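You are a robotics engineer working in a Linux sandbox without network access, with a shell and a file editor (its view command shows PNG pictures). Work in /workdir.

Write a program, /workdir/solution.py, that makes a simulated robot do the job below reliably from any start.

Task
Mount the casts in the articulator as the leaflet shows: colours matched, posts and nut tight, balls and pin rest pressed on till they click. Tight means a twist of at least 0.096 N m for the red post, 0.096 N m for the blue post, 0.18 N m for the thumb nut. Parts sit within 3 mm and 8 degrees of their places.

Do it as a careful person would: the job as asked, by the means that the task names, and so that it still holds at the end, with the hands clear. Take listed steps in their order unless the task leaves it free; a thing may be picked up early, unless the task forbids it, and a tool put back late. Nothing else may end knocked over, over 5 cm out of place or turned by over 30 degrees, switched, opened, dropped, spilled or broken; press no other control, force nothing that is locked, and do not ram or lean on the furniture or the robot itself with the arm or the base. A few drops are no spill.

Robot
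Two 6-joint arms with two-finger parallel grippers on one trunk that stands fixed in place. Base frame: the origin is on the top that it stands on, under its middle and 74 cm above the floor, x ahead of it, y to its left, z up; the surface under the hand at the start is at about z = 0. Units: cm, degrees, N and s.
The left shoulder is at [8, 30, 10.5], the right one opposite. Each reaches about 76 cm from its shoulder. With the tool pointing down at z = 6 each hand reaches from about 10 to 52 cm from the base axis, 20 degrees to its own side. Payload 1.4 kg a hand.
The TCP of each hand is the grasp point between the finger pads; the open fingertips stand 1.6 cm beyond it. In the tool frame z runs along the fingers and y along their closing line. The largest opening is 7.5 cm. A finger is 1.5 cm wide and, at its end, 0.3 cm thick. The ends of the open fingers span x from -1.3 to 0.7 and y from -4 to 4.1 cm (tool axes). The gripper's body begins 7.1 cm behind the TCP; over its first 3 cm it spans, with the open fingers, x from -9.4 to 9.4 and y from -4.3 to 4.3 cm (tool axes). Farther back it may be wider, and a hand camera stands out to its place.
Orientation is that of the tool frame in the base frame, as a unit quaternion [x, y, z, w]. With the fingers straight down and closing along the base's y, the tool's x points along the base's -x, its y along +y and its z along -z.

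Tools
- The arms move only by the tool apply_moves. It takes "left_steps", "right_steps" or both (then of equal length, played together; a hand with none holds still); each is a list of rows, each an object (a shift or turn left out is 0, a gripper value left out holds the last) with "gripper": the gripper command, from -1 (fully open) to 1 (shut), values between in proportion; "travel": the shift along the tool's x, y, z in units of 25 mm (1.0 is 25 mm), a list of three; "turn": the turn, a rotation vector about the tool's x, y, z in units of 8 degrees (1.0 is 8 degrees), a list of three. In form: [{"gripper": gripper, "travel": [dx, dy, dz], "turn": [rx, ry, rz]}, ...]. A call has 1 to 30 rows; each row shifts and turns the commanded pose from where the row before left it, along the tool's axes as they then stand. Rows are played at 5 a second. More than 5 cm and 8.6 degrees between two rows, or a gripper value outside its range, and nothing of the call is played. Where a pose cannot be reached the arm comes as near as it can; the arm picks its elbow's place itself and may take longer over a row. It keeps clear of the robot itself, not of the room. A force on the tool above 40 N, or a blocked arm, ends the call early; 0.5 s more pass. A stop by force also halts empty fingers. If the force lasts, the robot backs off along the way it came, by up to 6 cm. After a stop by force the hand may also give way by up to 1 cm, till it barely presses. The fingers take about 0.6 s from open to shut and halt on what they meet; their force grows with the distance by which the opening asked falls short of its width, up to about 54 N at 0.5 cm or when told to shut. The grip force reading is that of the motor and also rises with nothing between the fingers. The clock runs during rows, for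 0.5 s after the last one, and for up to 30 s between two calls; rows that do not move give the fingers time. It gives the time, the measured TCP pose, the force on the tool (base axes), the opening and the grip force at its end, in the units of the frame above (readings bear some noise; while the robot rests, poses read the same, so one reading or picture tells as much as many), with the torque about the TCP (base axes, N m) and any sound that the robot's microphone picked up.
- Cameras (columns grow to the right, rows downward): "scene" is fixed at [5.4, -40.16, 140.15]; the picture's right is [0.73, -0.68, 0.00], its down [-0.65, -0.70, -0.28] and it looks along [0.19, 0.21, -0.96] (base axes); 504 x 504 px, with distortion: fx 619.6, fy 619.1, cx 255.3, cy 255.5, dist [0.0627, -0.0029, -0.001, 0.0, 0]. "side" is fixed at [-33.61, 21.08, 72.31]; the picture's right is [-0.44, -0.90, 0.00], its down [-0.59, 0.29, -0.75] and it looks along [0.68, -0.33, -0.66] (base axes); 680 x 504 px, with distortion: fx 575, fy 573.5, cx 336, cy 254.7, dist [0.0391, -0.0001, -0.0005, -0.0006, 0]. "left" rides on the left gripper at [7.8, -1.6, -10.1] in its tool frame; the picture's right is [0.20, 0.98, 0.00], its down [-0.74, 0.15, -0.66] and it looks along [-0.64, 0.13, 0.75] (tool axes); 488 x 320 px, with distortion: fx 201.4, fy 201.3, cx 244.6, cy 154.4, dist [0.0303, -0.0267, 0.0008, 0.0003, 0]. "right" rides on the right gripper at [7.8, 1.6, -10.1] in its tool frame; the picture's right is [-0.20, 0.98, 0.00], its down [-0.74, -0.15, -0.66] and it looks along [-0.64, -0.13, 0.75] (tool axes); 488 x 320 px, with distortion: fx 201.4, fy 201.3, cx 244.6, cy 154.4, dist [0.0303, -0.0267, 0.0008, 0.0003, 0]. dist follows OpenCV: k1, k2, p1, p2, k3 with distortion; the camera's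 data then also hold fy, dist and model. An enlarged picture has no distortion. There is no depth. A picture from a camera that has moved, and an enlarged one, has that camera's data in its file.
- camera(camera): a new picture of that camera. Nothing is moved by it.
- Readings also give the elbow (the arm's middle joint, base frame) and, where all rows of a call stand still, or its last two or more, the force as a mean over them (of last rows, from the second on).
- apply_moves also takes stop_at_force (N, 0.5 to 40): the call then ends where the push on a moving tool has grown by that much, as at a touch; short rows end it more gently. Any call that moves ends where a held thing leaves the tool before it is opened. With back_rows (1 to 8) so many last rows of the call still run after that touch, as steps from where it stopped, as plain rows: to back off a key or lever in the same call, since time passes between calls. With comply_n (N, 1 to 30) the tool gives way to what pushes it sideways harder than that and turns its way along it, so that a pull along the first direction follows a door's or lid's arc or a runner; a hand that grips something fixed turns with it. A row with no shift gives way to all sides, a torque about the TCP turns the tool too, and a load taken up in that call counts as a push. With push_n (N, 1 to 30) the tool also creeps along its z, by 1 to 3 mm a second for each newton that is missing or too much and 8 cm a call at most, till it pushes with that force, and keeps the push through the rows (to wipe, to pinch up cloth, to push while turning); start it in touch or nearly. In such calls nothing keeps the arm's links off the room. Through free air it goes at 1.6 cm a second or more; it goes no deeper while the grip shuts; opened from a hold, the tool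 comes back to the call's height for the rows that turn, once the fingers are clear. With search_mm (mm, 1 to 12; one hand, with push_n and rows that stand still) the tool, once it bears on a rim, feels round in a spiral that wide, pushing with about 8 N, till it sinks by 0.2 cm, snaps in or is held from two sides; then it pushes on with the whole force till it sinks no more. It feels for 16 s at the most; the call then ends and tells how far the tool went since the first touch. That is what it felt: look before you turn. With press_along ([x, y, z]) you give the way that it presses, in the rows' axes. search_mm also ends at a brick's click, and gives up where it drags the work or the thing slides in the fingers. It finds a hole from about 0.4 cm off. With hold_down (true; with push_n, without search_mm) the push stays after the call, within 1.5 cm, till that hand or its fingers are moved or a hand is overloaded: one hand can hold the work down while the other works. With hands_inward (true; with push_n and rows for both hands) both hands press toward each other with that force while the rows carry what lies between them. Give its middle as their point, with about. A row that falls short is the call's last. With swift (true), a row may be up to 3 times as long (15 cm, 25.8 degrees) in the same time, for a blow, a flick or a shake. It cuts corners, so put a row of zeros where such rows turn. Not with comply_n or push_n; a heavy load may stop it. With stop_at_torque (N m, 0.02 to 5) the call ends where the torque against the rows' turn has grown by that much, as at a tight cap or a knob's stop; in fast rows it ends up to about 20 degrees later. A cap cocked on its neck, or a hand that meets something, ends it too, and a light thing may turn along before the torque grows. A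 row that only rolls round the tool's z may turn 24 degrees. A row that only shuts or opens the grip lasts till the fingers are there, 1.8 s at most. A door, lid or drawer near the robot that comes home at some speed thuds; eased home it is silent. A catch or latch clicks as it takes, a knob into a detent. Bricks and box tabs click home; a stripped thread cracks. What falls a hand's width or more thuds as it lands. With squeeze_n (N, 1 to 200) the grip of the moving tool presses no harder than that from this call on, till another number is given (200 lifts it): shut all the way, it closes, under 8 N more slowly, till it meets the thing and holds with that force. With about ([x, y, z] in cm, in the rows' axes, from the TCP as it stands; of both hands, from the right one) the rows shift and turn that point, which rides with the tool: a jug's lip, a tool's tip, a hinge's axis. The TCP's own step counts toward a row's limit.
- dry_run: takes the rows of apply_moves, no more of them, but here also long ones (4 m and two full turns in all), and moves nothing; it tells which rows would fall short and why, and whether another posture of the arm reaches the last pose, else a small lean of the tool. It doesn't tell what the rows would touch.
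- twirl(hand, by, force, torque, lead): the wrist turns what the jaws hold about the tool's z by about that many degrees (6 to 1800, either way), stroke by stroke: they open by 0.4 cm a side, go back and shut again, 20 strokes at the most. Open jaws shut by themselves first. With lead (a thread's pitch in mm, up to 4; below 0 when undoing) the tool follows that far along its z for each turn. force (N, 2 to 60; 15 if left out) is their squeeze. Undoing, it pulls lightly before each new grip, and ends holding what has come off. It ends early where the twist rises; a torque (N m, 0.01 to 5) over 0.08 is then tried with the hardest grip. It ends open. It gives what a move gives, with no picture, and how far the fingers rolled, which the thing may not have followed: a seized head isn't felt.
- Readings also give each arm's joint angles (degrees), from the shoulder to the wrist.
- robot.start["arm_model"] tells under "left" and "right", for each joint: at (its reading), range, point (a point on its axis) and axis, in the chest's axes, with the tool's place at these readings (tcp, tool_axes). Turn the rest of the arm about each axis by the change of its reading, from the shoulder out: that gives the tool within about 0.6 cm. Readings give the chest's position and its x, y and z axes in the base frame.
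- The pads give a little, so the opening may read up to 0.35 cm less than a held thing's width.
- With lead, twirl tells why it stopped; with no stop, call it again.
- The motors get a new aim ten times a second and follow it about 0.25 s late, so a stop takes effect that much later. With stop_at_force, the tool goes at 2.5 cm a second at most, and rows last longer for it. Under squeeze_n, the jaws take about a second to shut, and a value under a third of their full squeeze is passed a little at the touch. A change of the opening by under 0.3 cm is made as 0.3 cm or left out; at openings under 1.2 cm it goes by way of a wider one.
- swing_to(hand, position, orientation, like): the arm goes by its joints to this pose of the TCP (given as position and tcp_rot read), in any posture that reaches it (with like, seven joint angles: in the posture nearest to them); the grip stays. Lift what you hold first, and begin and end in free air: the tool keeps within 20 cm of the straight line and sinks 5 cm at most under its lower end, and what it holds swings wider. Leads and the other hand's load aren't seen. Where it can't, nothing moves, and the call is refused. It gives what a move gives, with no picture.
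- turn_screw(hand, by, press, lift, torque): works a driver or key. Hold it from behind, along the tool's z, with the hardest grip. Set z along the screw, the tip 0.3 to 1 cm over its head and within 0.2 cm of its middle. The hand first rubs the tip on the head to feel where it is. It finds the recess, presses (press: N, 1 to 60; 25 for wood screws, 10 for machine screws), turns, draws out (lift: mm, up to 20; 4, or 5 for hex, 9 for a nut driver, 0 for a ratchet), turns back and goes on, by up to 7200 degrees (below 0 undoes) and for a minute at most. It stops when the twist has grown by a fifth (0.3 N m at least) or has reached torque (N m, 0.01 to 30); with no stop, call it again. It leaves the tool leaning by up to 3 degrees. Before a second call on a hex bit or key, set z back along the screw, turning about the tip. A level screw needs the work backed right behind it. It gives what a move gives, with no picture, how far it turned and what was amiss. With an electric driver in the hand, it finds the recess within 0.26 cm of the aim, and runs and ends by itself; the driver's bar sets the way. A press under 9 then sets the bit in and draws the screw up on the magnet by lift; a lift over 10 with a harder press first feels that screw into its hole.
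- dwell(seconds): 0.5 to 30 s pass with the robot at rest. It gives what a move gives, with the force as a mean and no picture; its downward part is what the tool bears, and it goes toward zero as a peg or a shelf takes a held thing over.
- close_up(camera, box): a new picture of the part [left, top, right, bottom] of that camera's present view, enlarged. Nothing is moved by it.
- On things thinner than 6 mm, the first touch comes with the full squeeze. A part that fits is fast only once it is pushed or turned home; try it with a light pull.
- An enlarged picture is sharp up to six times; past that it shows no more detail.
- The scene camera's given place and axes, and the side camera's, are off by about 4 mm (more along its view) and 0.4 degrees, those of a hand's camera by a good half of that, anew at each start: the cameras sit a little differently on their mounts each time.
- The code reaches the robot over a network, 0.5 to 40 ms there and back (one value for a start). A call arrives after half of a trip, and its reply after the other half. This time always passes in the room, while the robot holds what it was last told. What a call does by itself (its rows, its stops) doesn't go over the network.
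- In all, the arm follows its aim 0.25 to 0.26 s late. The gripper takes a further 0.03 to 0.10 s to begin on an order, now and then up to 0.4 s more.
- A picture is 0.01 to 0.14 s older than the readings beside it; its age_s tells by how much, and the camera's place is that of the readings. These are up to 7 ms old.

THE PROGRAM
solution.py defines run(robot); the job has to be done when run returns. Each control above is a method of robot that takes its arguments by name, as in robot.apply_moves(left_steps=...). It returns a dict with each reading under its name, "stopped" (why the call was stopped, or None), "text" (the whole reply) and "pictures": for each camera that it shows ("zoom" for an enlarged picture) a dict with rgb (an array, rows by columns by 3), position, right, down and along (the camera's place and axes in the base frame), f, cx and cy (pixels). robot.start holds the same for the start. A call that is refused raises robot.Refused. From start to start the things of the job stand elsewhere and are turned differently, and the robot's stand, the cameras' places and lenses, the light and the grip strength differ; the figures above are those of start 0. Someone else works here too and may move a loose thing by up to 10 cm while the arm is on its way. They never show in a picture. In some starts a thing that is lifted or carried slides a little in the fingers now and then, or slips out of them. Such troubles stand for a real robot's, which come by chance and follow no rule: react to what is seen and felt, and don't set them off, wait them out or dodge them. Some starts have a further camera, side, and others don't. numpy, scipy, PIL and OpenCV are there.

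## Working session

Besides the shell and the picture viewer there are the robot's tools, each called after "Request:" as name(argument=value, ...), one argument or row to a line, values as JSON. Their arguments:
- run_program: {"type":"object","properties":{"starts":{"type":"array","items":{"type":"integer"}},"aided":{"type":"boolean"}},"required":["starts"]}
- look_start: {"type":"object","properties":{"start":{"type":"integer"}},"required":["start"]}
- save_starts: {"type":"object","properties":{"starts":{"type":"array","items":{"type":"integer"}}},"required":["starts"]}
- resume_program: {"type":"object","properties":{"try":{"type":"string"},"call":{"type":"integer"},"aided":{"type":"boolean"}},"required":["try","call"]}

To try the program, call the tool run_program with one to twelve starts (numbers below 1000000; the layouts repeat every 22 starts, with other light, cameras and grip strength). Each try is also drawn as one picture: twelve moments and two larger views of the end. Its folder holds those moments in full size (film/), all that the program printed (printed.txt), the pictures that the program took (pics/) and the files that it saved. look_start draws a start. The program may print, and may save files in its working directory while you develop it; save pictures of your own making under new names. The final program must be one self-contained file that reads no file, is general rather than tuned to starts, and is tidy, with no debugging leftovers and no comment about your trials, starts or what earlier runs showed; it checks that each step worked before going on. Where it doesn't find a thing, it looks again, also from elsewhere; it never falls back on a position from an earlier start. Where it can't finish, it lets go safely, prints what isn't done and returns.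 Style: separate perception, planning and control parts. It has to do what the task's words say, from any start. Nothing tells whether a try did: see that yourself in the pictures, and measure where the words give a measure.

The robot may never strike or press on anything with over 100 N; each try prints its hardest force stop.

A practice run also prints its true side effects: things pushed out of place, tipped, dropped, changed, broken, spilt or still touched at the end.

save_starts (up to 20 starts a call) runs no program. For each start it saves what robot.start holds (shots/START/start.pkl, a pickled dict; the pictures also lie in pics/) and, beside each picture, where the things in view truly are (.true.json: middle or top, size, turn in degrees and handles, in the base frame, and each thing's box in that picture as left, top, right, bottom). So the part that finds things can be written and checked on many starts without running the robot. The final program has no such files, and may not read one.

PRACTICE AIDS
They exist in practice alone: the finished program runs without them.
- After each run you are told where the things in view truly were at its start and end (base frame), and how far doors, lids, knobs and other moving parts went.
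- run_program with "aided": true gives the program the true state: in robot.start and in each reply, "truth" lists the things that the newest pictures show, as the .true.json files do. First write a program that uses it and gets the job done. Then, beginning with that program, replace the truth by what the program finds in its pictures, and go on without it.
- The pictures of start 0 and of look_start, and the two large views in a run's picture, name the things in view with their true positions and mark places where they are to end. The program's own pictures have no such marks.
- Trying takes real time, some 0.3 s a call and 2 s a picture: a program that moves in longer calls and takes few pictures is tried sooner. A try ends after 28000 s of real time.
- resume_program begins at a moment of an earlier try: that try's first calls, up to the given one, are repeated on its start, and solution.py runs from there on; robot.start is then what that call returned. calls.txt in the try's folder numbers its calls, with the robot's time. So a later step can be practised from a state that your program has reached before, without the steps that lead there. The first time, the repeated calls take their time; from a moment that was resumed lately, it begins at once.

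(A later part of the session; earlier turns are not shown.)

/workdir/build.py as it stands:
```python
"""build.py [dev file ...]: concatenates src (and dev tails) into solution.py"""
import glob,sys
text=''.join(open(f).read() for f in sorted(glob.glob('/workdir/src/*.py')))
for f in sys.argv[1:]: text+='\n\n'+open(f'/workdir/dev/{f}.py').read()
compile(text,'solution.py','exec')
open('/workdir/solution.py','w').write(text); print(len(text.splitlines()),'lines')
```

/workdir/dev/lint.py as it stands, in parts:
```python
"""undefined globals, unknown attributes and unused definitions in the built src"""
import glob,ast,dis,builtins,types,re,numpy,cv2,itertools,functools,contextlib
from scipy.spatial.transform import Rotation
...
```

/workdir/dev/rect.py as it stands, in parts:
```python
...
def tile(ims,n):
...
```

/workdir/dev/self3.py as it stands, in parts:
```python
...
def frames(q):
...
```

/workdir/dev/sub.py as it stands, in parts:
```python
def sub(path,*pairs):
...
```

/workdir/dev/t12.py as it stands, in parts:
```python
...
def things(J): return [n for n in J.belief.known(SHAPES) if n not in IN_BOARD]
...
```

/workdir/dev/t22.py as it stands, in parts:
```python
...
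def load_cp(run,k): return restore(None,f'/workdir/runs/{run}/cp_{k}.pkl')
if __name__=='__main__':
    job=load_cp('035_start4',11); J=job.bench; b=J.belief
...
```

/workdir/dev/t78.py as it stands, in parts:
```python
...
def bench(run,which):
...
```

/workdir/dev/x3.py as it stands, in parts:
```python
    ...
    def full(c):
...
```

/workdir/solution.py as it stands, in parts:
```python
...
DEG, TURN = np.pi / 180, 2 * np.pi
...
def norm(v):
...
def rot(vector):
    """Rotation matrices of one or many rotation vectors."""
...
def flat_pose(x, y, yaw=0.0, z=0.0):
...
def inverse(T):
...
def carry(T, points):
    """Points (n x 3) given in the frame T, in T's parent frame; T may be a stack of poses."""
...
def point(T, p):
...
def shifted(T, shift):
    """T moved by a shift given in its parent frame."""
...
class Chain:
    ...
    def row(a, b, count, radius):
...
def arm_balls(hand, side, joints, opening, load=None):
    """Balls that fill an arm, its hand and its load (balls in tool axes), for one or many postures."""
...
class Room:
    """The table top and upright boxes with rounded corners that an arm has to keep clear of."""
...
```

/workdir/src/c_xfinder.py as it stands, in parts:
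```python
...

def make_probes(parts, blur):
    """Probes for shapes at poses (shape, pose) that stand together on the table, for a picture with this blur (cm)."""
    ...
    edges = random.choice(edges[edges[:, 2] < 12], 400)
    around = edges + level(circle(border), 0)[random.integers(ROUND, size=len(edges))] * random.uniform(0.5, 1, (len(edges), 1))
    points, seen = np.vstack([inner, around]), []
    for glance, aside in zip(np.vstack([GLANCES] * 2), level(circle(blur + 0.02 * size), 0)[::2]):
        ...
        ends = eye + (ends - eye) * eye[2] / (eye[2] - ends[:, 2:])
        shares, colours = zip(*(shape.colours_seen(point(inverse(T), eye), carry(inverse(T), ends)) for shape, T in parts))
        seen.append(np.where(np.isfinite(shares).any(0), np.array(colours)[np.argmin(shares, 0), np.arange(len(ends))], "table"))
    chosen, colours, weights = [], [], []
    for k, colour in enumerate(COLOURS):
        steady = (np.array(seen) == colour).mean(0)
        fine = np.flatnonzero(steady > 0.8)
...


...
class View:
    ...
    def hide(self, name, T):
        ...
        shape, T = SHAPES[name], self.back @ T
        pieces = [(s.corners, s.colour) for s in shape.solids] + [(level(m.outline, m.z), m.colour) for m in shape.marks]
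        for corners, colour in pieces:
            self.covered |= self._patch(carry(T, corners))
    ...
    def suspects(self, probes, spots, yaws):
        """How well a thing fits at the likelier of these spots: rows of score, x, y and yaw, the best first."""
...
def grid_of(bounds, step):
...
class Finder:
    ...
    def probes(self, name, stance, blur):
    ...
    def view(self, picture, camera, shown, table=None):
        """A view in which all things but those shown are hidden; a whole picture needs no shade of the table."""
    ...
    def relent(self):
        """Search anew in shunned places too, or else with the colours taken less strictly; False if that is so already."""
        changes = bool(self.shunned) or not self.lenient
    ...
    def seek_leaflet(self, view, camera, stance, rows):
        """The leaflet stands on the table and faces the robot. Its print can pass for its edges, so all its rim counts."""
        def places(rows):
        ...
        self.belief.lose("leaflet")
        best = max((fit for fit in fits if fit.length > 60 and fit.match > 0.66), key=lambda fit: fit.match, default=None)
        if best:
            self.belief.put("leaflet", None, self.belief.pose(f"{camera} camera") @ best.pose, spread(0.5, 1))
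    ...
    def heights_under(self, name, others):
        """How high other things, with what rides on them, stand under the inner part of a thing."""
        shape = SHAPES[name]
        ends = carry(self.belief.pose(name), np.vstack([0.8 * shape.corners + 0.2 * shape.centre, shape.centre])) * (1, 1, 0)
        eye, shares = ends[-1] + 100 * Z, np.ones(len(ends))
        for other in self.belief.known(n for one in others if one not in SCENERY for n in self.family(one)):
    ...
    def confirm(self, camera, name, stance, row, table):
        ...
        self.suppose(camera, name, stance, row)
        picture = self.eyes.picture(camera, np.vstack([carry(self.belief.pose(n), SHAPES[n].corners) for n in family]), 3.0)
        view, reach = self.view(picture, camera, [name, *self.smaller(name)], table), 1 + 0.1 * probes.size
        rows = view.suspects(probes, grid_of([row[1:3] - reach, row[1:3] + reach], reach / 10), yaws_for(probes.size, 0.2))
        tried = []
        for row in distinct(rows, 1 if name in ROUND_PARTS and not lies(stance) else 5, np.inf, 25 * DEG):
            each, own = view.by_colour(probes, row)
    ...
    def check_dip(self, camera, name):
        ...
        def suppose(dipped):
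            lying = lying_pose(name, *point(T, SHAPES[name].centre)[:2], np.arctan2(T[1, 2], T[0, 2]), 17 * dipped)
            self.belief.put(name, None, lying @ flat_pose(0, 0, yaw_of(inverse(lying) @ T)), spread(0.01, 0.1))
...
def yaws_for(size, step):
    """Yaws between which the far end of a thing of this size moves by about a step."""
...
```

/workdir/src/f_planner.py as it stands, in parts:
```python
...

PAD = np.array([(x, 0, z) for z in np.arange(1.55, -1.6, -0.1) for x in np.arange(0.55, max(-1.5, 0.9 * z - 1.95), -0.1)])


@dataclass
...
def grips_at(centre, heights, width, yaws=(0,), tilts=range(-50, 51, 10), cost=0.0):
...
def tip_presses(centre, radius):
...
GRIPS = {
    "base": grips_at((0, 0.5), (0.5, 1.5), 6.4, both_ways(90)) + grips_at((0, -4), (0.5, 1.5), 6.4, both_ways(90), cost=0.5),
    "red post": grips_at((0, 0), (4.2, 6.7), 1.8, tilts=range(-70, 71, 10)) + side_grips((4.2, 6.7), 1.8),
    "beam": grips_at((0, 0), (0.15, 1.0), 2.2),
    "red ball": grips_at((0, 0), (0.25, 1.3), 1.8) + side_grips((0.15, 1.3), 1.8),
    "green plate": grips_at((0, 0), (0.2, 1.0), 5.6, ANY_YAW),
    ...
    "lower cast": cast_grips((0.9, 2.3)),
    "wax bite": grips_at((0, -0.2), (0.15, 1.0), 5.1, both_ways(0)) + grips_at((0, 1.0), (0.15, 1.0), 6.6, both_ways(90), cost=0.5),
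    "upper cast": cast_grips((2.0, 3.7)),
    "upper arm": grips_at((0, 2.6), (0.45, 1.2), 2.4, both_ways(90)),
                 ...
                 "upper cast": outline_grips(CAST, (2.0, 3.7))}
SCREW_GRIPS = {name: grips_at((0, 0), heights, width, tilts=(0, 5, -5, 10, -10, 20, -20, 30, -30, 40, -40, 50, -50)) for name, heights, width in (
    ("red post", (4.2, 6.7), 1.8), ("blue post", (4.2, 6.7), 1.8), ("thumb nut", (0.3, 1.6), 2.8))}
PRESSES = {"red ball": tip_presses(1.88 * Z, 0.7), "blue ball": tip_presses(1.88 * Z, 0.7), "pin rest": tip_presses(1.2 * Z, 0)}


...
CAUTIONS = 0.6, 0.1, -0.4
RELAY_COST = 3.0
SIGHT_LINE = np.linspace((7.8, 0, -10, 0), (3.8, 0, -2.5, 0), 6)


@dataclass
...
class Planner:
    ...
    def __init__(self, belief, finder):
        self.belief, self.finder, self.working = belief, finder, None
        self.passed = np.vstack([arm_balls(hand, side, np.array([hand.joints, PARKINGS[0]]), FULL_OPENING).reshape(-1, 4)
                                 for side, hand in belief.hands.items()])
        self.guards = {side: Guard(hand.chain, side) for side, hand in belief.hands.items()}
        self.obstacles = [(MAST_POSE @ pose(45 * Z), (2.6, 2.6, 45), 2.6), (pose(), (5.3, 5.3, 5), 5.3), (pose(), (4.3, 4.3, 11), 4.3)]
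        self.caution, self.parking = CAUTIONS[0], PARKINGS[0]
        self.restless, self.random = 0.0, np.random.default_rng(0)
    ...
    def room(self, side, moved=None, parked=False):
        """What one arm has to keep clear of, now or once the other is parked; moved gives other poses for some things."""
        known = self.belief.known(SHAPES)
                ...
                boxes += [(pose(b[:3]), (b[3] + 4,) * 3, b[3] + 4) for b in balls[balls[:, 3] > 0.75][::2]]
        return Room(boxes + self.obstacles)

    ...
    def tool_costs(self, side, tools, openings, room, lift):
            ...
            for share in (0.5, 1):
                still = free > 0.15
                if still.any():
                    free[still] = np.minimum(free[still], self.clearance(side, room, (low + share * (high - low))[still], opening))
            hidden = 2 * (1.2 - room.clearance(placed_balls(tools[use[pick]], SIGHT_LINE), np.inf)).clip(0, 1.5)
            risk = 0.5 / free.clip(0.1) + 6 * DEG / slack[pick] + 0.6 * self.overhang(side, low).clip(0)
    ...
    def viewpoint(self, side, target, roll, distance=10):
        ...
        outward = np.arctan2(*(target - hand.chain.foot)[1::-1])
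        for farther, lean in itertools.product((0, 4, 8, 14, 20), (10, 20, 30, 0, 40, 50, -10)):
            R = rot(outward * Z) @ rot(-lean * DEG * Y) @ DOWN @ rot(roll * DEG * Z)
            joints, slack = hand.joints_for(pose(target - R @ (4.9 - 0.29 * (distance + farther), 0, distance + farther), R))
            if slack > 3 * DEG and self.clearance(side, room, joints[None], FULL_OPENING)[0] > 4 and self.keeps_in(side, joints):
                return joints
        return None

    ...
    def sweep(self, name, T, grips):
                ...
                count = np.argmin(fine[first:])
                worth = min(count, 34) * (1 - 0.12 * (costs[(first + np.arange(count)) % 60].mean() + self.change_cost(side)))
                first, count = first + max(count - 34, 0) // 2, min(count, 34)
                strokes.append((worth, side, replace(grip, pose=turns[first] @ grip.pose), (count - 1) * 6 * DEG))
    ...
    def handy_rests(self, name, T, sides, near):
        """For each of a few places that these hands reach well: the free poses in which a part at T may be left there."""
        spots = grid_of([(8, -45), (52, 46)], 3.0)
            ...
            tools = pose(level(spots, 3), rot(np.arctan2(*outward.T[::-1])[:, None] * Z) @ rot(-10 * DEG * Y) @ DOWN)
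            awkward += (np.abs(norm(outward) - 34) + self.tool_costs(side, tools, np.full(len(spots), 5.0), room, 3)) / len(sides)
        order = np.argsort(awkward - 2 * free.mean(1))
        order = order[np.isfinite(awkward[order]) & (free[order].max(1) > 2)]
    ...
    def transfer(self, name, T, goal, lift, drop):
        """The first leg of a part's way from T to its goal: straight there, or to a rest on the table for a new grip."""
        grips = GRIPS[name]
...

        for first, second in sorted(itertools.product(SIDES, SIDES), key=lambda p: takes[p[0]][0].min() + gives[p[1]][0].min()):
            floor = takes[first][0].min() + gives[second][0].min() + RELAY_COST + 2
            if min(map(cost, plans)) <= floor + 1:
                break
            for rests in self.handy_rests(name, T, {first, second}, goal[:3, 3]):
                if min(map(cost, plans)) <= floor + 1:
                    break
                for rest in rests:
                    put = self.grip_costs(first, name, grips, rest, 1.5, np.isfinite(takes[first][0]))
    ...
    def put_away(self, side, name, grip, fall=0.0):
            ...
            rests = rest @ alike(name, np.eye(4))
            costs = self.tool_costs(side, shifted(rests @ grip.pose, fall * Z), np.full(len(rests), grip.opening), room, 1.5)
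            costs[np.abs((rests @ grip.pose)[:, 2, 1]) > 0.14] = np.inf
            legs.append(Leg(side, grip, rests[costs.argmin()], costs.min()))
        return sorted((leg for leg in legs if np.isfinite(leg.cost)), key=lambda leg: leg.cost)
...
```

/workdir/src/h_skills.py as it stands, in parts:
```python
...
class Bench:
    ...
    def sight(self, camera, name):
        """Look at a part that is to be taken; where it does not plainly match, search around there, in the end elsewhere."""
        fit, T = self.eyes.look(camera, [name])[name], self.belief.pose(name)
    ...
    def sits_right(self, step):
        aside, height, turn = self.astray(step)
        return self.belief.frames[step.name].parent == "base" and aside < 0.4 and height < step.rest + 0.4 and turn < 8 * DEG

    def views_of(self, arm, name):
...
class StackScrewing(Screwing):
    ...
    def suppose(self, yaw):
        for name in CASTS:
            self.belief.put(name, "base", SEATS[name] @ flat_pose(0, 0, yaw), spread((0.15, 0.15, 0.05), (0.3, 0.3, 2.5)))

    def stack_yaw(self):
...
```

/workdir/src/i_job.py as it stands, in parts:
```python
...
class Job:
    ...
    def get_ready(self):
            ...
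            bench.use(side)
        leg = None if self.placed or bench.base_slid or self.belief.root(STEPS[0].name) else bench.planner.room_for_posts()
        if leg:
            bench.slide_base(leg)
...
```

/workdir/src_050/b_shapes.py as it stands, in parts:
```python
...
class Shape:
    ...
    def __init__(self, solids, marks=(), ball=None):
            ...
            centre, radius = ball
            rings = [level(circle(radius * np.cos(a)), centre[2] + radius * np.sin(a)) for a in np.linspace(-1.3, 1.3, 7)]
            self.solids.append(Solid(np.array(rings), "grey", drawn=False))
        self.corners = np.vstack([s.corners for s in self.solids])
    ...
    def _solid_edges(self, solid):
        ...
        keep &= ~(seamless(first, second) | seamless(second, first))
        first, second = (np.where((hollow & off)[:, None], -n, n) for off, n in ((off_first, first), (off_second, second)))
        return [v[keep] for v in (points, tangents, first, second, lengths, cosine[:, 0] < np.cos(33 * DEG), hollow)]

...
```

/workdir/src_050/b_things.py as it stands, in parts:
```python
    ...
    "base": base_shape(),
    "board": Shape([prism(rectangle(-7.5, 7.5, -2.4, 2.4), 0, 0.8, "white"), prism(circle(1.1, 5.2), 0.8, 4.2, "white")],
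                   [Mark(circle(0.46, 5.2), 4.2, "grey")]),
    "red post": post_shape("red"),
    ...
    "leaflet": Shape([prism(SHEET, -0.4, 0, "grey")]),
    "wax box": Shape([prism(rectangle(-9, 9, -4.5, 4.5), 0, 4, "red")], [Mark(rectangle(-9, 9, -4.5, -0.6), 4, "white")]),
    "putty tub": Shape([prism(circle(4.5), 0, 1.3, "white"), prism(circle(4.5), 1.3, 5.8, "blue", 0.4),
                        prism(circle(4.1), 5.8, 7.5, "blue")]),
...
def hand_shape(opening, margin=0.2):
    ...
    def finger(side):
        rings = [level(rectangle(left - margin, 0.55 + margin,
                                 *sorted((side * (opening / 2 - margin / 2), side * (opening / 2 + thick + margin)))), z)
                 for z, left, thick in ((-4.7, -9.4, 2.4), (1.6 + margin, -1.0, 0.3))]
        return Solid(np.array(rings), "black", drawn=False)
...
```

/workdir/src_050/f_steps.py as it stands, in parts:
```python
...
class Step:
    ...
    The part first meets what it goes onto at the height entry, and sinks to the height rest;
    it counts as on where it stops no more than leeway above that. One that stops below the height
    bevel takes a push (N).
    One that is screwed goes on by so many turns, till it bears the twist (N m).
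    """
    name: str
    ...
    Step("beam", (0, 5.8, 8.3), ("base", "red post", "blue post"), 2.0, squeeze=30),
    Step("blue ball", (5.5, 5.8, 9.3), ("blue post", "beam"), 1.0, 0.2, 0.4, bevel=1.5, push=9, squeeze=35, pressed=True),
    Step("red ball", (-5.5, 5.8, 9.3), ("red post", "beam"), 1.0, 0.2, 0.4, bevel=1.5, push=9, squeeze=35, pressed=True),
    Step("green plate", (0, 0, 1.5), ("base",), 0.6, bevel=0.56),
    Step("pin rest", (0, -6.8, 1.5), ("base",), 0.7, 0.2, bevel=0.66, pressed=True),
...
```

```bash
cd /workdir && cat src/c_weyes.py; sed -n 108,165p src/c_vision.py; sed -n 1,32p src/d_kinematics.py; sed -n 1,58p src/e_room.py
```

```text
# ======================================================================================
# Perception: looking at known things
# ======================================================================================

SIDES = ("left", "right")
SURE_MATCH = 0.58
SURPRISING = 20
MAST_POSE = pose((0, 0, 9), rot(-19 * DEG * Y))
MAST = Blob(np.array([(0, 0, 2, 5.2), (0, 0, 7, 4.2)] + [(*point(MAST_POSE, k * Z), 2.2) for k in range(0, 90, 2)]))


class Eyes:
    """Takes enlarged pictures, fits the things in them and hands the result to the belief."""

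    def __init__(self, robot, belief):
        self.robot, self.belief = robot, belief
        self.lenses = {name: Picture(robot.start["pictures"][name]) for name in SIDES + ("scene",)}
        self.openings = {side: robot.start[f"{side}_grip_width"] for side in SIDES}
        self.viewpoints, self.random = {}, np.random.default_rng(0)
        belief.put("scene camera", None, self.lenses["scene"].read_pose, spread((0.35, 0.35, 0.6), 0.35))
        for side in SIDES:
            mount = inverse(reading_pose(robot.start, side)) @ self.lenses[side].read_pose
            belief.put(f"{side} camera", side, mount, spread((0.22, 0.22, 0.3), 0.3))

    def picture(self, camera, points, margin):
        """An enlarged picture around points of the room, with a margin in cm."""
        lens = self.lenses[camera]
        seen = carry(inverse(self.belief.pose(f"{camera} camera")), points)
        pixels = lens.project(seen).clip(0, lens.size)
        reach = (pixels.max(0) - pixels.min(0)) / 2 + margin * lens.focal / max(np.median(seen[:, 2]), 5)
        half = lens.size / 2 * np.clip((2 * reach / lens.size).max(), 1 / 6, 0.995)
        middle = np.clip((pixels.max(0) + pixels.min(0)) / 2, half + 0.1, lens.size - half - 0.1)
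        reply = self.robot.close_up(camera=camera, box=np.r_[middle - half, middle + half].tolist())
        return Picture(reply["pictures"]["zoom"])

    def whole_picture(self, camera):
        reply = self.robot.close_up(camera=camera, box=[0, 0, *self.lenses[camera].size.tolist()])
        return Picture(reply["pictures"]["zoom"])

    def look(self, camera, names, focus=None):
        """Look at the named things, or at points of them; returns how well each one matched."""
        if focus is None:
            focus = np.vstack([carry(self.belief.pose(n), SHAPES[n].corners) for n in names])
        doubt = np.sqrt(self.belief.expect(names, f"{camera} camera")[1].diagonal().reshape(-1, 6)[:, :3].sum(1).max())
        return self.study(self.picture(camera, focus, 0.7 + 2.5 * doubt), camera, names)

    def see_fingers(self, side):
        """Learn how a hand's camera sits on its mount from where the fingertips show."""
        belief, frame, shape = self.belief, f"{side} camera", fingertips(self.openings[side])
        picture = self.picture(side, carry(belief.pose(side), shape.points), 1.0)
        poses, covariance = belief.expect([side], frame)
        fit, = fit_shapes(picture, [shape], poses, covariance + spread(0.15, 0.3), groups=[[0]])
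        finding = side, frame, fit.pose, np.linalg.inv(spread(0.07, 1.5)), np.zeros(6)
        if fit.match > SURE_MATCH and belief.surprise(*finding) < SURPRISING:
            belief.absorb([finding])
        return fit

    def arms_in(self, camera):
        """What hides things from a camera: the arms' shapes, with their poses in its frame."""
        back = inverse(self.belief.pose(f"{camera} camera"))
        shapes = [(hand_shape(self.openings[side]), back @ self.belief.pose(side)) for side in SIDES]
        shapes.append((MAST, back))
        for side, hand in self.belief.hands.items():
            if side != camera:
                balls = arm_balls(hand, side, hand.joints, self.openings[side])
                shapes.append((Blob(balls[(balls[:, 3] > 1.4) | (balls[:, 3] == 0.9)] + (0, 0, 0, 0.3)), back))
        return shapes

    def study(self, picture, camera, names):
        fits, subject = self.fit(picture, camera, names), names[0]
        if self.belief.root(subject) == camera and fits[subject].match < SURE_MATCH:
            if self.follow_slide(picture, camera, subject):
                fits = self.fit(picture, camera, names)
        self.absorb(camera, fits, subject)
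        return fits

    def follow_slide(self, picture, camera, name):
        """Whether a held part plainly matches farther down in the fingers; then the belief moves it there."""
        belief, shape = self.belief, SHAPES[name]
        (T,), covariance = belief.expect([name], f"{camera} camera")
        down, arms = -belief.pose(name)[2, :3], self.arms_in(camera)
        covariance = covariance + leeway(shape, T) + block_diag(0.2 ** 2 * np.outer(down, down), np.zeros((3, 3)))
        best = max((fit_shapes(picture, [shape], [T @ pose(slide * down)], covariance, arms)[0]
                    for slide in np.arange(0, 0.5 * shape.radius + 0.4, 0.35)), key=lambda fit: fit.match * fit.good)
        slide = step_of(inverse(T) @ best.pose)[:3] @ down
        if not best.good or best.match < SURE_MATCH or slide < 0.3:
            return False
        belief.frames[name].pose = belief.frames[name].pose @ pose(slide * down)
        belief.sag(name, 0.3)
        return True

    def fit(self, picture, camera, names):
        """Fit the named things, and the other parts in view, to a picture."""
        belief, frame = self.belief, f"{camera} camera"
        back = inverse(belief.pose(frame))
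        known = {n: back @ belief.pose(n) for n in belief.known(SHAPES)}
        fitted = [n for n, T in known.items() if n in names or n not in SCENERY and shows(picture, SHAPES[n], T)]
        fitted = sorted(fitted, key=lambda n: (n not in names, -SHAPES[n].radius))[:max(len(names), 7)]
        others = self.arms_in(camera) + [(SHAPES[n], T) for n, T in known.items() if n not in fitted]
        shapes, (poses, covariance) = [SHAPES[n] for n in fitted], belief.expect(fitted, frame)
        covariance = covariance + block_diag(*map(leeway, shapes, poses))
        named = [k for k, n in enumerate(fitted) if n in names]
        groups = [[k for k, n in enumerate(fitted) if belief.root(n) != camera]] + [[k] for k in named]
        best = None
        for widen, scatter in self._searches(covariance):
            doubt = widen ** 2 * covariance
            start = scatter * self.random.multivariate_normal(np.zeros(len(doubt)), doubt, check_valid="ignore", method="eigh")
            fits = fit_shapes(picture, shapes, poses, doubt, others, groups, start)
            score = sum(f.length * (f.match - 0.3) for f in fits) / (1 + 0.04 * widen)
            if best is None or score > best[0]:
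                best = score, fits
            if all(best[1][k].match > SURE_MATCH or best[1][k].length < 12 * (k > 0) for k in named):
                break
        return dict(zip(fitted, best[1]))

    @staticmethod
    def _searches(covariance):
        """For each search in turn: how much wider than the doubt it is, and how far off it sets out."""
        turn = np.sqrt(covariance.diagonal().reshape(-1, 6)[:, 3:].sum(1).max())
        count = 10 if turn > 4.5 * DEG else 3 if turn > 3 * DEG else 0
        return [(1, 0), (3, 0)] + [(1, 0.8)] * count

    def absorb(self, camera, fits, subject):
        """Hand fits to the belief. Like views err alike, so each thing has an image that is a little off it.

        A surprising fit counts only for the subject of the look and for things that plainly match.
        """
        belief, frame, findings = self.belief, f"{camera} camera", {}
        fits = {name: fit for name, fit in fits.items() if fit.good}
        for name, fit in fits.items():
            image, eye = f"{name} as {camera} sees it", inverse(fit.pose)[:3, 3]
            if image not in belief.frames:
                belief.put(image, name, np.eye(4), np.zeros((6, 6)))
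            change = norm(eye - self.viewpoints.get(image, -1e3 * eye)) / norm(eye - SHAPES[name].centre)
            self.viewpoints[image] = eye
            offness = np.linalg.inv(fit.information / 4 + np.linalg.inv(leeway(SHAPES[name], fit.pose)))
            belief.fade(image, 0.97 * np.exp(-change / 0.6), offness)
            findings[name] = image, frame, fit.pose, fit.information, fit.gradient
        for name, fit in fits.items():
            plain = fit.match > SURE_MATCH and (name == subject or belief.frames[name].parent is None and fit.length > 8)
            for size in 0.05 * 1.6 ** np.arange(8):
                if belief.surprise(*findings[name]) < SURPRISING:
                    break
                if not plain:
                    del findings[name]
                    break
                if belief.root(name):
                    belief.loosen(name, spread(size / 2, 12 * size))
                    belief.sag(name, 1.5 * size)
                elif belief.frames[name].parent or lies(belief.pose(name)):
                    belief.loosen(name, spread(size, 12 * size))
                else:
                    belief.stir(name, size, 4 * size)
                if camera in SIDES and belief.frames[name].parent is None:
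                    belief.shake(camera, size)
        if findings:
            belief.absorb(list(findings.values()))


def leeway(shape, T):
    """How far off a shape at the pose T in a camera's frame may seem to be; most of all in its distance."""
    sight = inverse(T)[:3, 3] - shape.centre
    covariance = spread(0.06, 0.07 / shape.radius / DEG)
    covariance[:3, :3] += np.outer(sight, sight) * (0.06 / shape.radius) ** 2
    about_centre = adjoint(pose(shape.centre))
    return about_centre @ covariance @ about_centre.T


def shows(picture, shape, T):
    corners = carry(T, shape.corners[::3])
    return (picture.inside(picture.project(corners)) & (corners[:, 2] > 3)).mean() > 0.15
    """How far points of a shape move along these directions of the picture with a step of T."""
    placed = carry(T, points)
    pull = picture.focal / placed[:, 2:] * np.c_[normals, -(normals * placed[:, :2]).sum(1) / placed[:, 2]] @ T[:3, :3]
    return np.c_[pull, np.cross(points, pull)]


def best_shift(picture, outlines, covariance):
    """The shift in the picture that lays outlines best on its edges, given the shift's covariance."""
    pixels, normals, weights = (np.concatenate([getattr(o, k) for o in outlines]) for k in ("pixels", "normals", "weights"))
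    gx, gy, brightness = picture.gradients(1.5)
    doubled = np.stack([(gx * gx - gy * gy).sum(2), 2 * (gx * gy).sum(2)], -1)
    doubled /= (norm(doubled) + (0.03 * brightness) ** 2)[..., None]
    reach = int(np.clip(3.5 * np.sqrt(covariance.diagonal().max()), 4, 160))
    field_ = cv2.GaussianBlur(doubled.astype(np.float32), (0, 0), np.clip(reach / 25, 1, 3))
    stamp = np.zeros_like(field_)
    columns, rows = np.round(pixels).astype(int).clip(0, picture.size - 1).T
    np.add.at(stamp, (rows, columns), weights[:, None] * np.c_[normals[:, 0] ** 2 - normals[:, 1] ** 2, 2 * normals.prod(1)])
    score = cv2.matchTemplate(cv2.copyMakeBorder(field_, *[reach] * 4, cv2.BORDER_CONSTANT), stamp, cv2.TM_CCORR)
    shifts = np.stack(np.meshgrid(*[np.arange(-reach, reach + 1.0)] * 2), -1)
    unlikely = (shifts @ np.linalg.inv(covariance + 4 * np.eye(2)) * shifts).sum(-1)
    return shifts.reshape(-1, 2)[(score / score.max() - 0.02 * unlikely).argmax()]


SWELL = 0.04


@dataclass
class Fit:
    """A shape's pose in the camera's frame, and what the picture alone says about a step from it."""
    pose: np.ndarray
    information: np.ndarray
    gradient: np.ndarray
    match: float
    length: float

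    @property
    def good(self):
        return self.match > 0.45 and self.length > 2


def first_guess(picture, outlines, poses, covariance, groups, scale):
    """Steps that shift each group of outlines in turn onto the picture's edges."""
    steps = np.zeros(len(covariance))
    for group in groups:
        group = [k for k in group if len(outlines[k].points) > 5]
        slope, total = np.zeros((2, len(steps))), sum(outlines[k].weights.sum() for k in group)
        for k in group:
            middle = np.tile(outlines[k].points.mean(0), (2, 1))
            slope[:, 6 * k:6 * k + 6] = pixel_slopes(picture, middle, np.eye(2), poses[k]) * outlines[k].weights.sum() / total
        doubt = slope @ covariance @ slope.T
        if np.sqrt(doubt.trace()) > 0.12 * scale:
            moved = [(outlines[k], poses[k] @ nudge(steps[6 * k:6 * k + 6])) for k in group]
            shift = best_shift(picture, [replace(o, pixels=picture.project(carry(T, o.points))) for o, T in moved], doubt)
            gain = covariance @ slope.T @ np.linalg.inv(doubt + (0.04 * scale) ** 2 * np.eye(2))
            steps, covariance = steps + gain @ shift, covariance - gain @ slope @ covariance
    return steps


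# ======================================================================================
# Planning: the arms' kinematics and room
# ======================================================================================

JOINTS = [0, 1, 3, 4, 5, 6]
DOWN = np.diag([-1.0, 1.0, -1.0])
FULL_OPENING = 7.5


def angle_about(axis, a, b):
    """The turn about an axis that takes direction a towards direction b."""
    return np.arctan2(np.cross(a, b) @ axis, (a * b).sum(-1) - (a @ axis) * (b @ axis))


class Chain:
    """One arm as the robot describes it: six turning joints, the middle three parallel."""

    def __init__(self, model, chest):
        self.rest = np.array(model["at"])[JOINTS] * DEG
        self.limits = np.array(model["range"])[JOINTS] * DEG
        self.points = np.array(model["point"])[JOINTS] + chest
        self.axes = unit(np.array(model["axis"])[JOINTS])
        self.tool = pose(np.array(model["tcp"]) + chest, rot(rotvec(np.array(model["tool_axes"]).T)))
        self.wrist = self.points[5] + self.axes[5] * ((self.points[4] - self.points[5]) @ self.axes[5])
        self.foot = self.points[0] * (1, 1, 0)
        self.upper, self.fore = (v - v @ self.axes[1] * self.axes[1] for v in np.diff(self.points[1:4], axis=0))
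        self.weights = {1: (12.4, self.points[1:3].mean(0)), 2: (8.5, self.points[2:4].mean(0)), 3: (4.6, self.points[4]),
                        4: (3.5, self.wrist), 5: (7.0, point(self.tool, (-3.5, 0, -9)))}

    def links(self, q):
        """How each link has moved from the rest posture: six poses for each posture."""
        out, T = [], np.eye(4)
def _finger_balls():
    """Balls (x, y outward from the pad, z, radius) that fill one finger, in tool axes."""
    balls = []
    for z, left, thick in ((1.42, -0.7, 0.3), (1.0, -1.1, 0.42), (0.5, -1.55, 0.56), (0.0, -2.0, 0.7),
                           (-0.7, -2.7, 0.95), (-1.5, -3.7, 1.25), (-2.4, -5.2, 1.7), (-3.4, -7.0, 2.2),
                           (-4.7, -9.4, 2.4)):
        r = thick / 2
        count = int(min(5, np.ceil((0.55 - left) / (2.2 * r)) + 1))
        balls += [(x, r, z, r) for x in np.linspace(left + r, 0.55 - r, count)]
    return np.array(balls)


FINGER_BALLS = _finger_balls()
LINK_BALLS = 16


def hand_balls(opening, camera_side):
    """Balls (x, y, z, radius) that fill the hand with its camera, in tool axes."""
    fingers = [(FINGER_BALLS + (0, opening / 2, 0, 0)) * (1, side, 1, 1) for side in (1, -1)]
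    body = [(x, y, -6.7, 1.5) for x in (-8.0, -5.6, -3.2, -0.7) for y in (-3.0, -1.0, 1.0, 3.0)]
    body += [(-4.56, 0, z, 3.4) for z in (-10.0, -13.0, -16.0)] + [(-8.0, 0, -9.7, 2.2)]
    body += [(x, camera_side * (x + 2) / 6.5, -11.7, 0.9) for x in (0.0, 2.0, 4.0, 6.0)]
    body += [(8.6, camera_side * 1.75, -11.0, 2.4)]
    return np.vstack(fingers + [body])


@functools.cache
def link_balls(chain):
    """Balls that fill the arm's links at the rest posture: (link, balls) pairs."""
    _, shoulder, elbow, pitch, yaw, _ = chain.points
    upward = unit(np.cross(pitch - elbow, chain.axes[1]))
    knee = elbow + 4.5 * upward + 4 * unit(pitch - elbow)

    def row(a, b, count, radius):
        return np.c_[np.linspace(a, b, count), np.full(count, radius)]

    return [(1, row(shoulder + 0.3 * (elbow - shoulder), elbow, 5, 4.6)),
            (2, row(knee, pitch, 7, 4.3)),
            (3, np.vstack([row((pitch + yaw) / 2, yaw, 2, 4.6), [(*yaw - 2 * chain.axes[4], 4.3)]])),
            (4, row(chain.wrist, chain.wrist, 1, 3.8))]


def placed_balls(T, balls):
    centres = carry(T, balls[..., :3])
    return np.concatenate([centres, np.broadcast_to(balls[..., 3:], centres.shape[:-1] + (1,))], -1)


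def arm_balls(hand, side, joints, opening, load=None):
    """Balls that fill an arm, its hand and its load (balls in tool axes), for one or many postures."""
    links = hand.footing @ np.array(hand.chain.links(joints + hand.joint_errors(hand.joints)))
    tool = links[5] @ hand.chain.tool
    balls = [placed_balls(links[k], b) for k, b in link_balls(hand.chain)]
    balls.append(placed_balls(tool, hand_balls(opening, 1 if side == "right" else -1)))
    return np.concatenate(balls + ([] if load is None else [placed_balls(tool, load)]), -2)


class Room:
    """The table top and upright boxes with rounded corners that an arm has to keep clear of."""
```

```bash
cd /workdir && rm -rf src_051a && cp -r src src_051a && cat > /tmp/fix2.py <<'EOF'
import sys; sys.path.insert(0,'/workdir/dev')
from sub import sub
sub('src/b_shapes.py',
'''            rings = [level(circle(radius * np.cos(a)), centre[2] + radius * np.sin(a)) for a in np.linspace(-1.3, 1.3, 7)]
''','''            latitudes = np.linspace(-1.3, 1.3, 7)
            rings = [level(circle(radius * np.cos(a)), centre[2] + radius * np.sin(a)) for a in latitudes]
''',
'''        first, second = (np.where((hollow & off)[:, None], -n, n) for off, n in ((off_first, first), (off_second, second)))
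''','''        first, second = (np.where((hollow & off)[:, None], -normal, normal)
                         for off, normal in ((off_first, first), (off_second, second)))
''')
sub('src/b_things.py',
'''0, 0.8, "white"), prism(circle(1.1, 5.2), 0.8, 4.2, "white")],
                   [Mark(circle(0.46, 5.2), 4.2, "grey")]),''','''0, 0.8, "white"),
                    prism(circle(1.1, 5.2), 0.8, 4.2, "white")], [Mark(circle(0.46, 5.2), 4.2, "grey")]),''',
'''0, 4, "red")], [Mark(rectangle(-9, 9, -4.5, -0.6), 4, "white")]),''','''0, 4, "red")],
                     [Mark(rectangle(-9, 9, -4.5, -0.6), 4, "white")]),''',
'''    shape = SHAPES[name]
    T = pose((x, y, 0), rot(yaw * Z) @ rot((nod + (87.6 if name == "incisal pin" else 90)) * DEG * Y)) @ pose(-shape.centre)
''','''    shape, lean = SHAPES[name], nod + (87.6 if name == "incisal pin" else 90)
    T = pose((x, y, 0), rot(yaw * Z) @ rot(lean * DEG * Y)) @ pose(-shape.centre)
''',
'''        rings = [level(rectangle(left - margin, 0.55 + margin,
                                 *sorted((side * (opening / 2 - margin / 2), side * (opening / 2 + thick + margin)))), z)
''','''        inner, outer = side * (opening - margin) / 2, side * (opening / 2 + margin)
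        rings = [level(rectangle(left - margin, 0.55 + margin, *sorted((inner, outer + side * thick))), z)
''')
sub('src/c_vision.py',
'''    pixels, normals, weights = (np.concatenate([getattr(o, k) for o in outlines]) for k in ("pixels", "normals", "weights"))
''','''    pixels, normals, weights = map(np.concatenate, zip(*((o.pixels, o.normals, o.weights) for o in outlines)))
''',
'''    np.add.at(stamp, (rows, columns), weights[:, None] * np.c_[normals[:, 0] ** 2 - normals[:, 1] ** 2, 2 * normals.prod(1)])
''','''    doubled_normals = np.c_[normals[:, 0] ** 2 - normals[:, 1] ** 2, 2 * normals.prod(1)]
    np.add.at(stamp, (rows, columns), weights[:, None] * doubled_normals)
''',
'''            middle = np.tile(outlines[k].points.mean(0), (2, 1))
            slope[:, 6 * k:6 * k + 6] = pixel_slopes(picture, middle, np.eye(2), poses[k]) * outlines[k].weights.sum() / total
''','''            middle, share = np.tile(outlines[k].points.mean(0), (2, 1)), outlines[k].weights.sum() / total
            slope[:, 6 * k:6 * k + 6] = share * pixel_slopes(picture, middle, np.eye(2), poses[k])
''',
'''            shift = best_shift(picture, [replace(o, pixels=picture.project(carry(T, o.points))) for o, T in moved], doubt)
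''','''            drawn = [replace(o, pixels=picture.project(carry(T, o.points))) for o, T in moved]
            shift = best_shift(picture, drawn, doubt)
''')
sub('src/c_weyes.py',
'''            start = scatter * self.random.multivariate_normal(np.zeros(len(doubt)), doubt, check_valid="ignore", method="eigh")
            fits = fit_shapes(picture, shapes, poses, doubt, others, groups, start)
''','''            start = self.random.multivariate_normal(np.zeros(len(doubt)), doubt, check_valid="ignore", method="eigh")
            fits = fit_shapes(picture, shapes, poses, doubt, others, groups, scatter * start)
''',
'''            plain = fit.match > SURE_MATCH and (name == subject or belief.frames[name].parent is None and fit.length > 8)
''','''            on_table = belief.frames[name].parent is None
            plain = fit.match > SURE_MATCH and (name == subject or on_table and fit.length > 8)
''')
sub('src/c_xfinder.py',
'''    around = edges + level(circle(border), 0)[random.integers(ROUND, size=len(edges))] * random.uniform(0.5, 1, (len(edges), 1))
''','''    outward = level(circle(border), 0)[random.integers(ROUND, size=len(edges))]
    around = edges + outward * random.uniform(0.5, 1, (len(edges), 1))
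''',
'''        shares, colours = zip(*(shape.colours_seen(point(inverse(T), eye), carry(inverse(T), ends)) for shape, T in parts))
        seen.append(np.where(np.isfinite(shares).any(0), np.array(colours)[np.argmin(shares, 0), np.arange(len(ends))], "table"))
''','''        shares, colours = zip(*(shape.colours_seen(point(inverse(T), eye), carry(inverse(T), ends))
                                for shape, T in parts))
        nearest = np.array(colours)[np.argmin(shares, 0), np.arange(len(ends))]
        seen.append(np.where(np.isfinite(shares).any(0), nearest, "table"))
''',
'''        pieces = [(s.corners, s.colour) for s in shape.solids] + [(level(m.outline, m.z), m.colour) for m in shape.marks]
''','''        pieces = [(solid.corners, solid.colour) for solid in shape.solids]
        pieces += [(level(mark.outline, mark.z), mark.colour) for mark in shape.marks]
''',
'''"""Search anew in shunned places too, or else with the colours taken less strictly; False if that is so already."""''',
'''"""Search anew in shunned places too, or else take the colours less strictly; False if that is so already."""''',
'''"""The leaflet stands on the table and faces the robot. Its print can pass for its edges, so all its rim counts."""''',
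'''"""The leaflet stands on the table and faces the robot. Its print has edges too, so all its rim counts."""''',
'''        best = max((fit for fit in fits if fit.length > 60 and fit.match > 0.66), key=lambda fit: fit.match, default=None)
''','''        fits = [fit for fit in fits if fit.length > 60 and fit.match > 0.66]
        best = max(fits, key=lambda fit: fit.match, default=None)
''',
'''        ends = carry(self.belief.pose(name), np.vstack([0.8 * shape.corners + 0.2 * shape.centre, shape.centre])) * (1, 1, 0)
''','''        inner = np.vstack([0.8 * shape.corners + 0.2 * shape.centre, shape.centre])
        ends = carry(self.belief.pose(name), inner) * (1, 1, 0)
''',
'''        picture = self.eyes.picture(camera, np.vstack([carry(self.belief.pose(n), SHAPES[n].corners) for n in family]), 3.0)
''','''        corners = np.vstack([carry(self.belief.pose(n), SHAPES[n].corners) for n in family])
        picture = self.eyes.picture(camera, corners, 3.0)
''',
'''        rows = view.suspects(probes, grid_of([row[1:3] - reach, row[1:3] + reach], reach / 10), yaws_for(probes.size, 0.2))
        tried = []
''','''        spots = grid_of([row[1:3] - reach, row[1:3] + reach], reach / 10)
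        rows, tried = view.suspects(probes, spots, yaws_for(probes.size, 0.2)), []
''')
sub('src/d_kinematics.py',
'''2: (8.5, self.points[2:4].mean(0)), 3: (4.6, self.points[4]),
                        4: (3.5, self.wrist), 5:''','''2: (8.5, self.points[2:4].mean(0)),
                        3: (4.6, self.points[4]), 4: (3.5, self.wrist), 5:''')
sub('src/f_planner.py',
'''PAD = np.array([(x, 0, z) for z in np.arange(1.55, -1.6, -0.1) for x in np.arange(0.55, max(-1.5, 0.9 * z - 1.95), -0.1)])
''','''PAD = np.array([(x, 0, z) for z in np.arange(1.55, -1.6, -0.1)
                for x in np.arange(0.55, max(-1.5, 0.9 * z - 1.95), -0.1)])
''',
'''6.4, both_ways(90)) + grips_at((0, -4)''','''6.4, both_ways(90))
    + grips_at((0, -4)''',
'''5.1, both_ways(0)) + grips_at((0, 1.0)''','''5.1, both_ways(0))
    + grips_at((0, 1.0)''',
'''SCREW_GRIPS = {name: grips_at((0, 0), heights, width, tilts=(0, 5, -5, 10, -10, 20, -20, 30, -30, 40, -40, 50, -50)) for name, heights, width in (
''','''SCREW_TILTS = 0, 5, -5, 10, -10, 20, -20, 30, -30, 40, -40, 50, -50
SCREW_GRIPS = {name: grips_at((0, 0), heights, width, tilts=SCREW_TILTS) for name, heights, width in (
''',
'''"blue ball": tip_presses(1.88 * Z, 0.7), "pin rest": tip_presses(1.2 * Z, 0)}''','''"blue ball": tip_presses(1.88 * Z, 0.7),
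           "pin rest": tip_presses(1.2 * Z, 0)}''',
'''        self.passed = np.vstack([arm_balls(hand, side, np.array([hand.joints, PARKINGS[0]]), FULL_OPENING).reshape(-1, 4)
                                 for side, hand in belief.hands.items()])
''','''        self.passed = np.vstack([arm_balls(hand, side, joints, FULL_OPENING)
                                 for side, hand in belief.hands.items() for joints in (hand.joints, PARKINGS[0])])
''',
'''        self.obstacles = [(MAST_POSE @ pose(45 * Z), (2.6, 2.6, 45), 2.6), (pose(), (5.3, 5.3, 5), 5.3), (pose(), (4.3, 4.3, 11), 4.3)]
''','',
'''RELAY_COST = 3.0
''','''RELAY_COST = 3.0
MAST_BOXES = [(MAST_POSE @ pose(45 * Z), (2.6, 2.6, 45), 2.6),
              (pose(), (5.3, 5.3, 5), 5.3), (pose(), (4.3, 4.3, 11), 4.3)]
''',
'Room(boxes + self.obstacles)','Room(boxes + MAST_BOXES)',
'''"""What one arm has to keep clear of, now or once the other is parked; moved gives other poses for some things."""''',
'''"""What one arm has to keep clear of, now or once the other is parked; moved gives some things other poses."""''',
'''                still = free > 0.15
                if still.any():
                    free[still] = np.minimum(free[still], self.clearance(side, room, (low + share * (high - low))[still], opening))
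''','''                still, lifted = free > 0.15, low + share * (high - low)
                if still.any():
                    free[still] = np.minimum(free[still], self.clearance(side, room, lifted[still], opening))
''',
'''        for farther, lean in itertools.product((0, 4, 8, 14, 20), (10, 20, 30, 0, 40, 50, -10)):
            R = rot(outward * Z) @ rot(-lean * DEG * Y) @ DOWN @ rot(roll * DEG * Z)
            joints, slack = hand.joints_for(pose(target - R @ (4.9 - 0.29 * (distance + farther), 0, distance + farther), R))
            if slack > 3 * DEG and self.clearance(side, room, joints[None], FULL_OPENING)[0] > 4 and self.keeps_in(side, joints):
                return joints
''','''        for away, lean in itertools.product(distance + np.array([0, 4, 8, 14, 20]), (10, 20, 30, 0, 40, 50, -10)):
            R = rot(outward * Z) @ rot(-lean * DEG * Y) @ DOWN @ rot(roll * DEG * Z)
            joints, slack = hand.joints_for(pose(target - R @ (4.9 - 0.29 * away, 0, away), R))
            free = slack > 3 * DEG and self.clearance(side, room, joints[None], FULL_OPENING)[0] > 4
            if free and self.keeps_in(side, joints):
                return joints
''',
'''                worth = min(count, 34) * (1 - 0.12 * (costs[(first + np.arange(count)) % 60].mean() + self.change_cost(side)))
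''','''                cost = costs[(first + np.arange(count)) % 60].mean() + self.change_cost(side)
                worth = min(count, 34) * (1 - 0.12 * cost)
''',
'''"""For each of a few places that these hands reach well: the free poses in which a part at T may be left there."""''',
'''"""For each of a few places that these hands reach well: the free poses in which a part at T may be left."""''',
'''            awkward += (np.abs(norm(outward) - 34) + self.tool_costs(side, tools, np.full(len(spots), 5.0), room, 3)) / len(sides)
''','''            costs = self.tool_costs(side, tools, np.full(len(spots), 5.0), room, 3)
            awkward += (np.abs(norm(outward) - 34) + costs) / len(sides)
''',
'''"""The first leg of a part's way from T to its goal: straight there, or to a rest on the table for a new grip."""''',
'''"""The first leg of a part's way from T to its goal: straight there, or onto the table for a new grip."""''',
'''        for first, second in sorted(itertools.product(SIDES, SIDES), key=lambda p: takes[p[0]][0].min() + gives[p[1]][0].min()):
            floor = takes[first][0].min() + gives[second][0].min() + RELAY_COST + 2
            if min(map(cost, plans)) <= floor + 1:
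                break
            for rests in self.handy_rests(name, T, {first, second}, goal[:3, 3]):
                if min(map(cost, plans)) <= floor + 1:
                    break
''','''        def least(hands):
            return takes[hands[0]][0].min() + gives[hands[1]][0].min()

        for first, second in sorted(itertools.product(SIDES, SIDES), key=least):
            good_enough = least((first, second)) + RELAY_COST + 3
            if min(map(cost, plans)) <= good_enough:
                break
            for rests in self.handy_rests(name, T, {first, second}, goal[:3, 3]):
                if min(map(cost, plans)) <= good_enough:
                    break
''',
'''            costs = self.tool_costs(side, shifted(rests @ grip.pose, fall * Z), np.full(len(rests), grip.opening), room, 1.5)
            costs[np.abs((rests @ grip.pose)[:, 2, 1]) > 0.14] = np.inf
''','''            tools = shifted(rests @ grip.pose, fall * Z)
            costs = self.tool_costs(side, tools, np.full(len(rests), grip.opening), room, 1.5)
            costs[np.abs(tools[:, 2, 1]) > 0.14] = np.inf
''')
sub('src/f_steps.py',
'''    it counts as on where it stops no more than leeway above that. One that stops below the height
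    bevel takes a push (N).
    One that is screwed goes on by so many turns, till it bears the twist (N m).
''','''    it counts as on where it stops no more than leeway above that. One that stops below the height
    bevel takes a push (N). One that is screwed goes on by so many turns, till it bears the twist (N m).
''',
'''("blue post", "beam"), 1.0, 0.2, 0.4, bevel=1.5, push=9, squeeze=35, pressed=True),''','''("blue post", "beam"), 1.0, 0.2, 0.4,
         bevel=1.5, push=9, squeeze=35, pressed=True),''',
'''("red post", "beam"), 1.0, 0.2, 0.4, bevel=1.5, push=9, squeeze=35, pressed=True),''','''("red post", "beam"), 1.0, 0.2, 0.4,
         bevel=1.5, push=9, squeeze=35, pressed=True),''')
sub('src/h_skills.py',
'''"""Look at a part that is to be taken; where it does not plainly match, search around there, in the end elsewhere."""''',
'''"""Look at a part that is to be taken; where it does not plainly match, search around, in the end elsewhere."""''',
'''        return self.belief.frames[step.name].parent == "base" and aside < 0.4 and height < step.rest + 0.4 and turn < 8 * DEG
''','''        on_base = self.belief.frames[step.name].parent == "base"
        return on_base and aside < 0.4 and height < step.rest + 0.4 and turn < 8 * DEG
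''',
'''        for name in CASTS:
            self.belief.put(name, "base", SEATS[name] @ flat_pose(0, 0, yaw), spread((0.15, 0.15, 0.05), (0.3, 0.3, 2.5)))
''','''        play = spread((0.15, 0.15, 0.05), (0.3, 0.3, 2.5))
        for name in CASTS:
            self.belief.put(name, "base", SEATS[name] @ flat_pose(0, 0, yaw), play.copy())
''')
sub('src/i_job.py',
'''        leg = None if self.placed or bench.base_slid or self.belief.root(STEPS[0].name) else bench.planner.room_for_posts()
''','''        begun = self.placed or bench.base_slid or self.belief.root(STEPS[0].name)
        leg = None if begun else bench.planner.room_for_posts()
''')
open('build.py','w').write('''"""build.py [dev file ...]: concatenates src (and dev tails) into solution.py"""
import glob,sys
text='\\n\\n\\n'.join(open(f).read().strip('\\n') for f in sorted(glob.glob('/workdir/src/*.py')))+'\\n'
for f in sys.argv[1:]: text+='\\n\\n'+open(f'/workdir/dev/{f}.py').read()
compile(text,'solution.py','exec')
open('/workdir/solution.py','w').write(text); print(len(text.splitlines()),'lines')
''')
EOF
python3 /tmp/fix2.py && python3 dev/lint.py; awk 'length>120{print FILENAME":"FNR": "$0}' src/*.py; grep -n "obstacles" src/*.py dev/*.py | cut -c1-120 | head; grep -n "def put" -A14 src/c_belief.py; python3 build.py; python3 -m pyflakes solution.py 2>&1 | head; python3 -m pycodestyle --max-line-length=120 solution.py 2>&1 | head; grep -n "#" solution.py | grep -v "# ====" 
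```

```text
attr? close_up 897
attr? close_up 901
attr? equations 1247
attr? Refused 2419
attr? Counter 2606
attr? vertices 1247
long lines 0 of 3325
dev/spy.py:74:        else: job.planner.obstacles.append((flat_pose(*t['centre'][:2],t['yaw']*DEG,t['centre'][2]),np.arr
96:    def put(self, name, parent, T, covariance):
97-        """Say anew where a frame is in its parent, forgetting what was known of it."""
98-        at = self.frames[name].at if name in self.frames else self._grow(6)
99-        self.frames[name] = Frame(parent, T, at)
100-        self._reset(at, covariance)
101-
102-    def lose(self, name):
103-        """Forget where a thing is. Till it is found again it lies far under the floor, with all that rides on it."""
104-        self.put(name, None, pose(-1000 * Z), np.zeros((6, 6)))
105-
106-    def known(self, names):
107-        return [name for name in names if self.pose(name)[2, 3] > -100]
108-
109-    def loosen(self, name, covariance):
110-        at = self.frames[name].at
3333 lines
python3.13: No module named pyflakes
python3.13: No module named pycodestyle
21:# Geometry
124:# Shapes of the parts
434:# Perception: one joint belief about the arms' errors and the places of things
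651:# Perception: fitting shapes to pictures
868:# Perception: looking at known things
1042:# Perception: finding things on the table
1045:# Logarithms of red over green, of blue over green and of brightness, each against the table's: means, deviations.
1545:# Planning: the arms' kinematics and room
1819:# Planning: grips and moves
2311:# Planning: the leaflet's steps
2360:# Control: moving one arm
2567:# Control: taking, placing, screwing and pressing
3186:# The job
```

```bash
cd /workdir/dev && timeout 200 python3 t93.py 2>&1 | tail -3 | cut -c1-300; cat > t94.py <<'EOF'
from t22 import *
import glob
old={'__name__':'builtins'}; exec(''.join(open(f).read() for f in sorted(glob.glob('/workdir/src_051a/*.py'))),old)
print(np.abs(old['hand_shape'](3.).corners-hand_shape(3.).corners).max(), np.abs(old['lying_pose']('red ball',1,2,.3,17)-lying_pose('red ball',1,2,.3,17)).max())
a=old['make_probes']([(old['SHAPES']['base'],np.eye(4))],.3); b=make_probes([(SHAPES['base'],np.eye(4))],.3); print(np.abs(a.points-b.points).max())
job=load_cp('050_start235',2); J=job.bench; P=J.planner
for s in STEPS[2:6]:
    l=P.next_leg(s,J.seat(s)); print(s.name,l.side,l.cost,l.last)
print(P.viewpoint('left',J.belief.pose('base')[:3,3],0), len(P.put_away(l.side,s.name,l.grip)), P.sweep('red post',J.belief.pose('red post'),SCREW_GRIPS['red post'])[2])
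print(P.over('left',pose((30,20,3),DOWN),1,5))
print(Planner(J.belief,J.finder).passed.shape,P.passed.shape)
EOF
timeout 200 python3 t94.py; cd ..; python3 build.py; rm -rf src_051; cp -r src src_051
```

```text
       [  0.83,  -0.56,   0.  , -19.82],
       [ -0.  ,   0.  ,   1.  ,  -0.  ],
       [  0.  ,   0.  ,   0.  ,   1.  ]]), cost=np.float64(2.7189096112081095), last=True) 0.060728773000000014
0.0 0.0
0.0
beam left 4.072901134184725 True
blue ball left 5.948898955483568 False
red ball left 4.538858540472912 True
green plate left 4.877612284829398 True
[0.49 0.18 1.55 1.22 1.55 0.  ] 28 3.4557519189487724
[0.34 0.14 1.91 1.08 1.55 0.34]
(524, 4) (524, 4)
3333 lines
```

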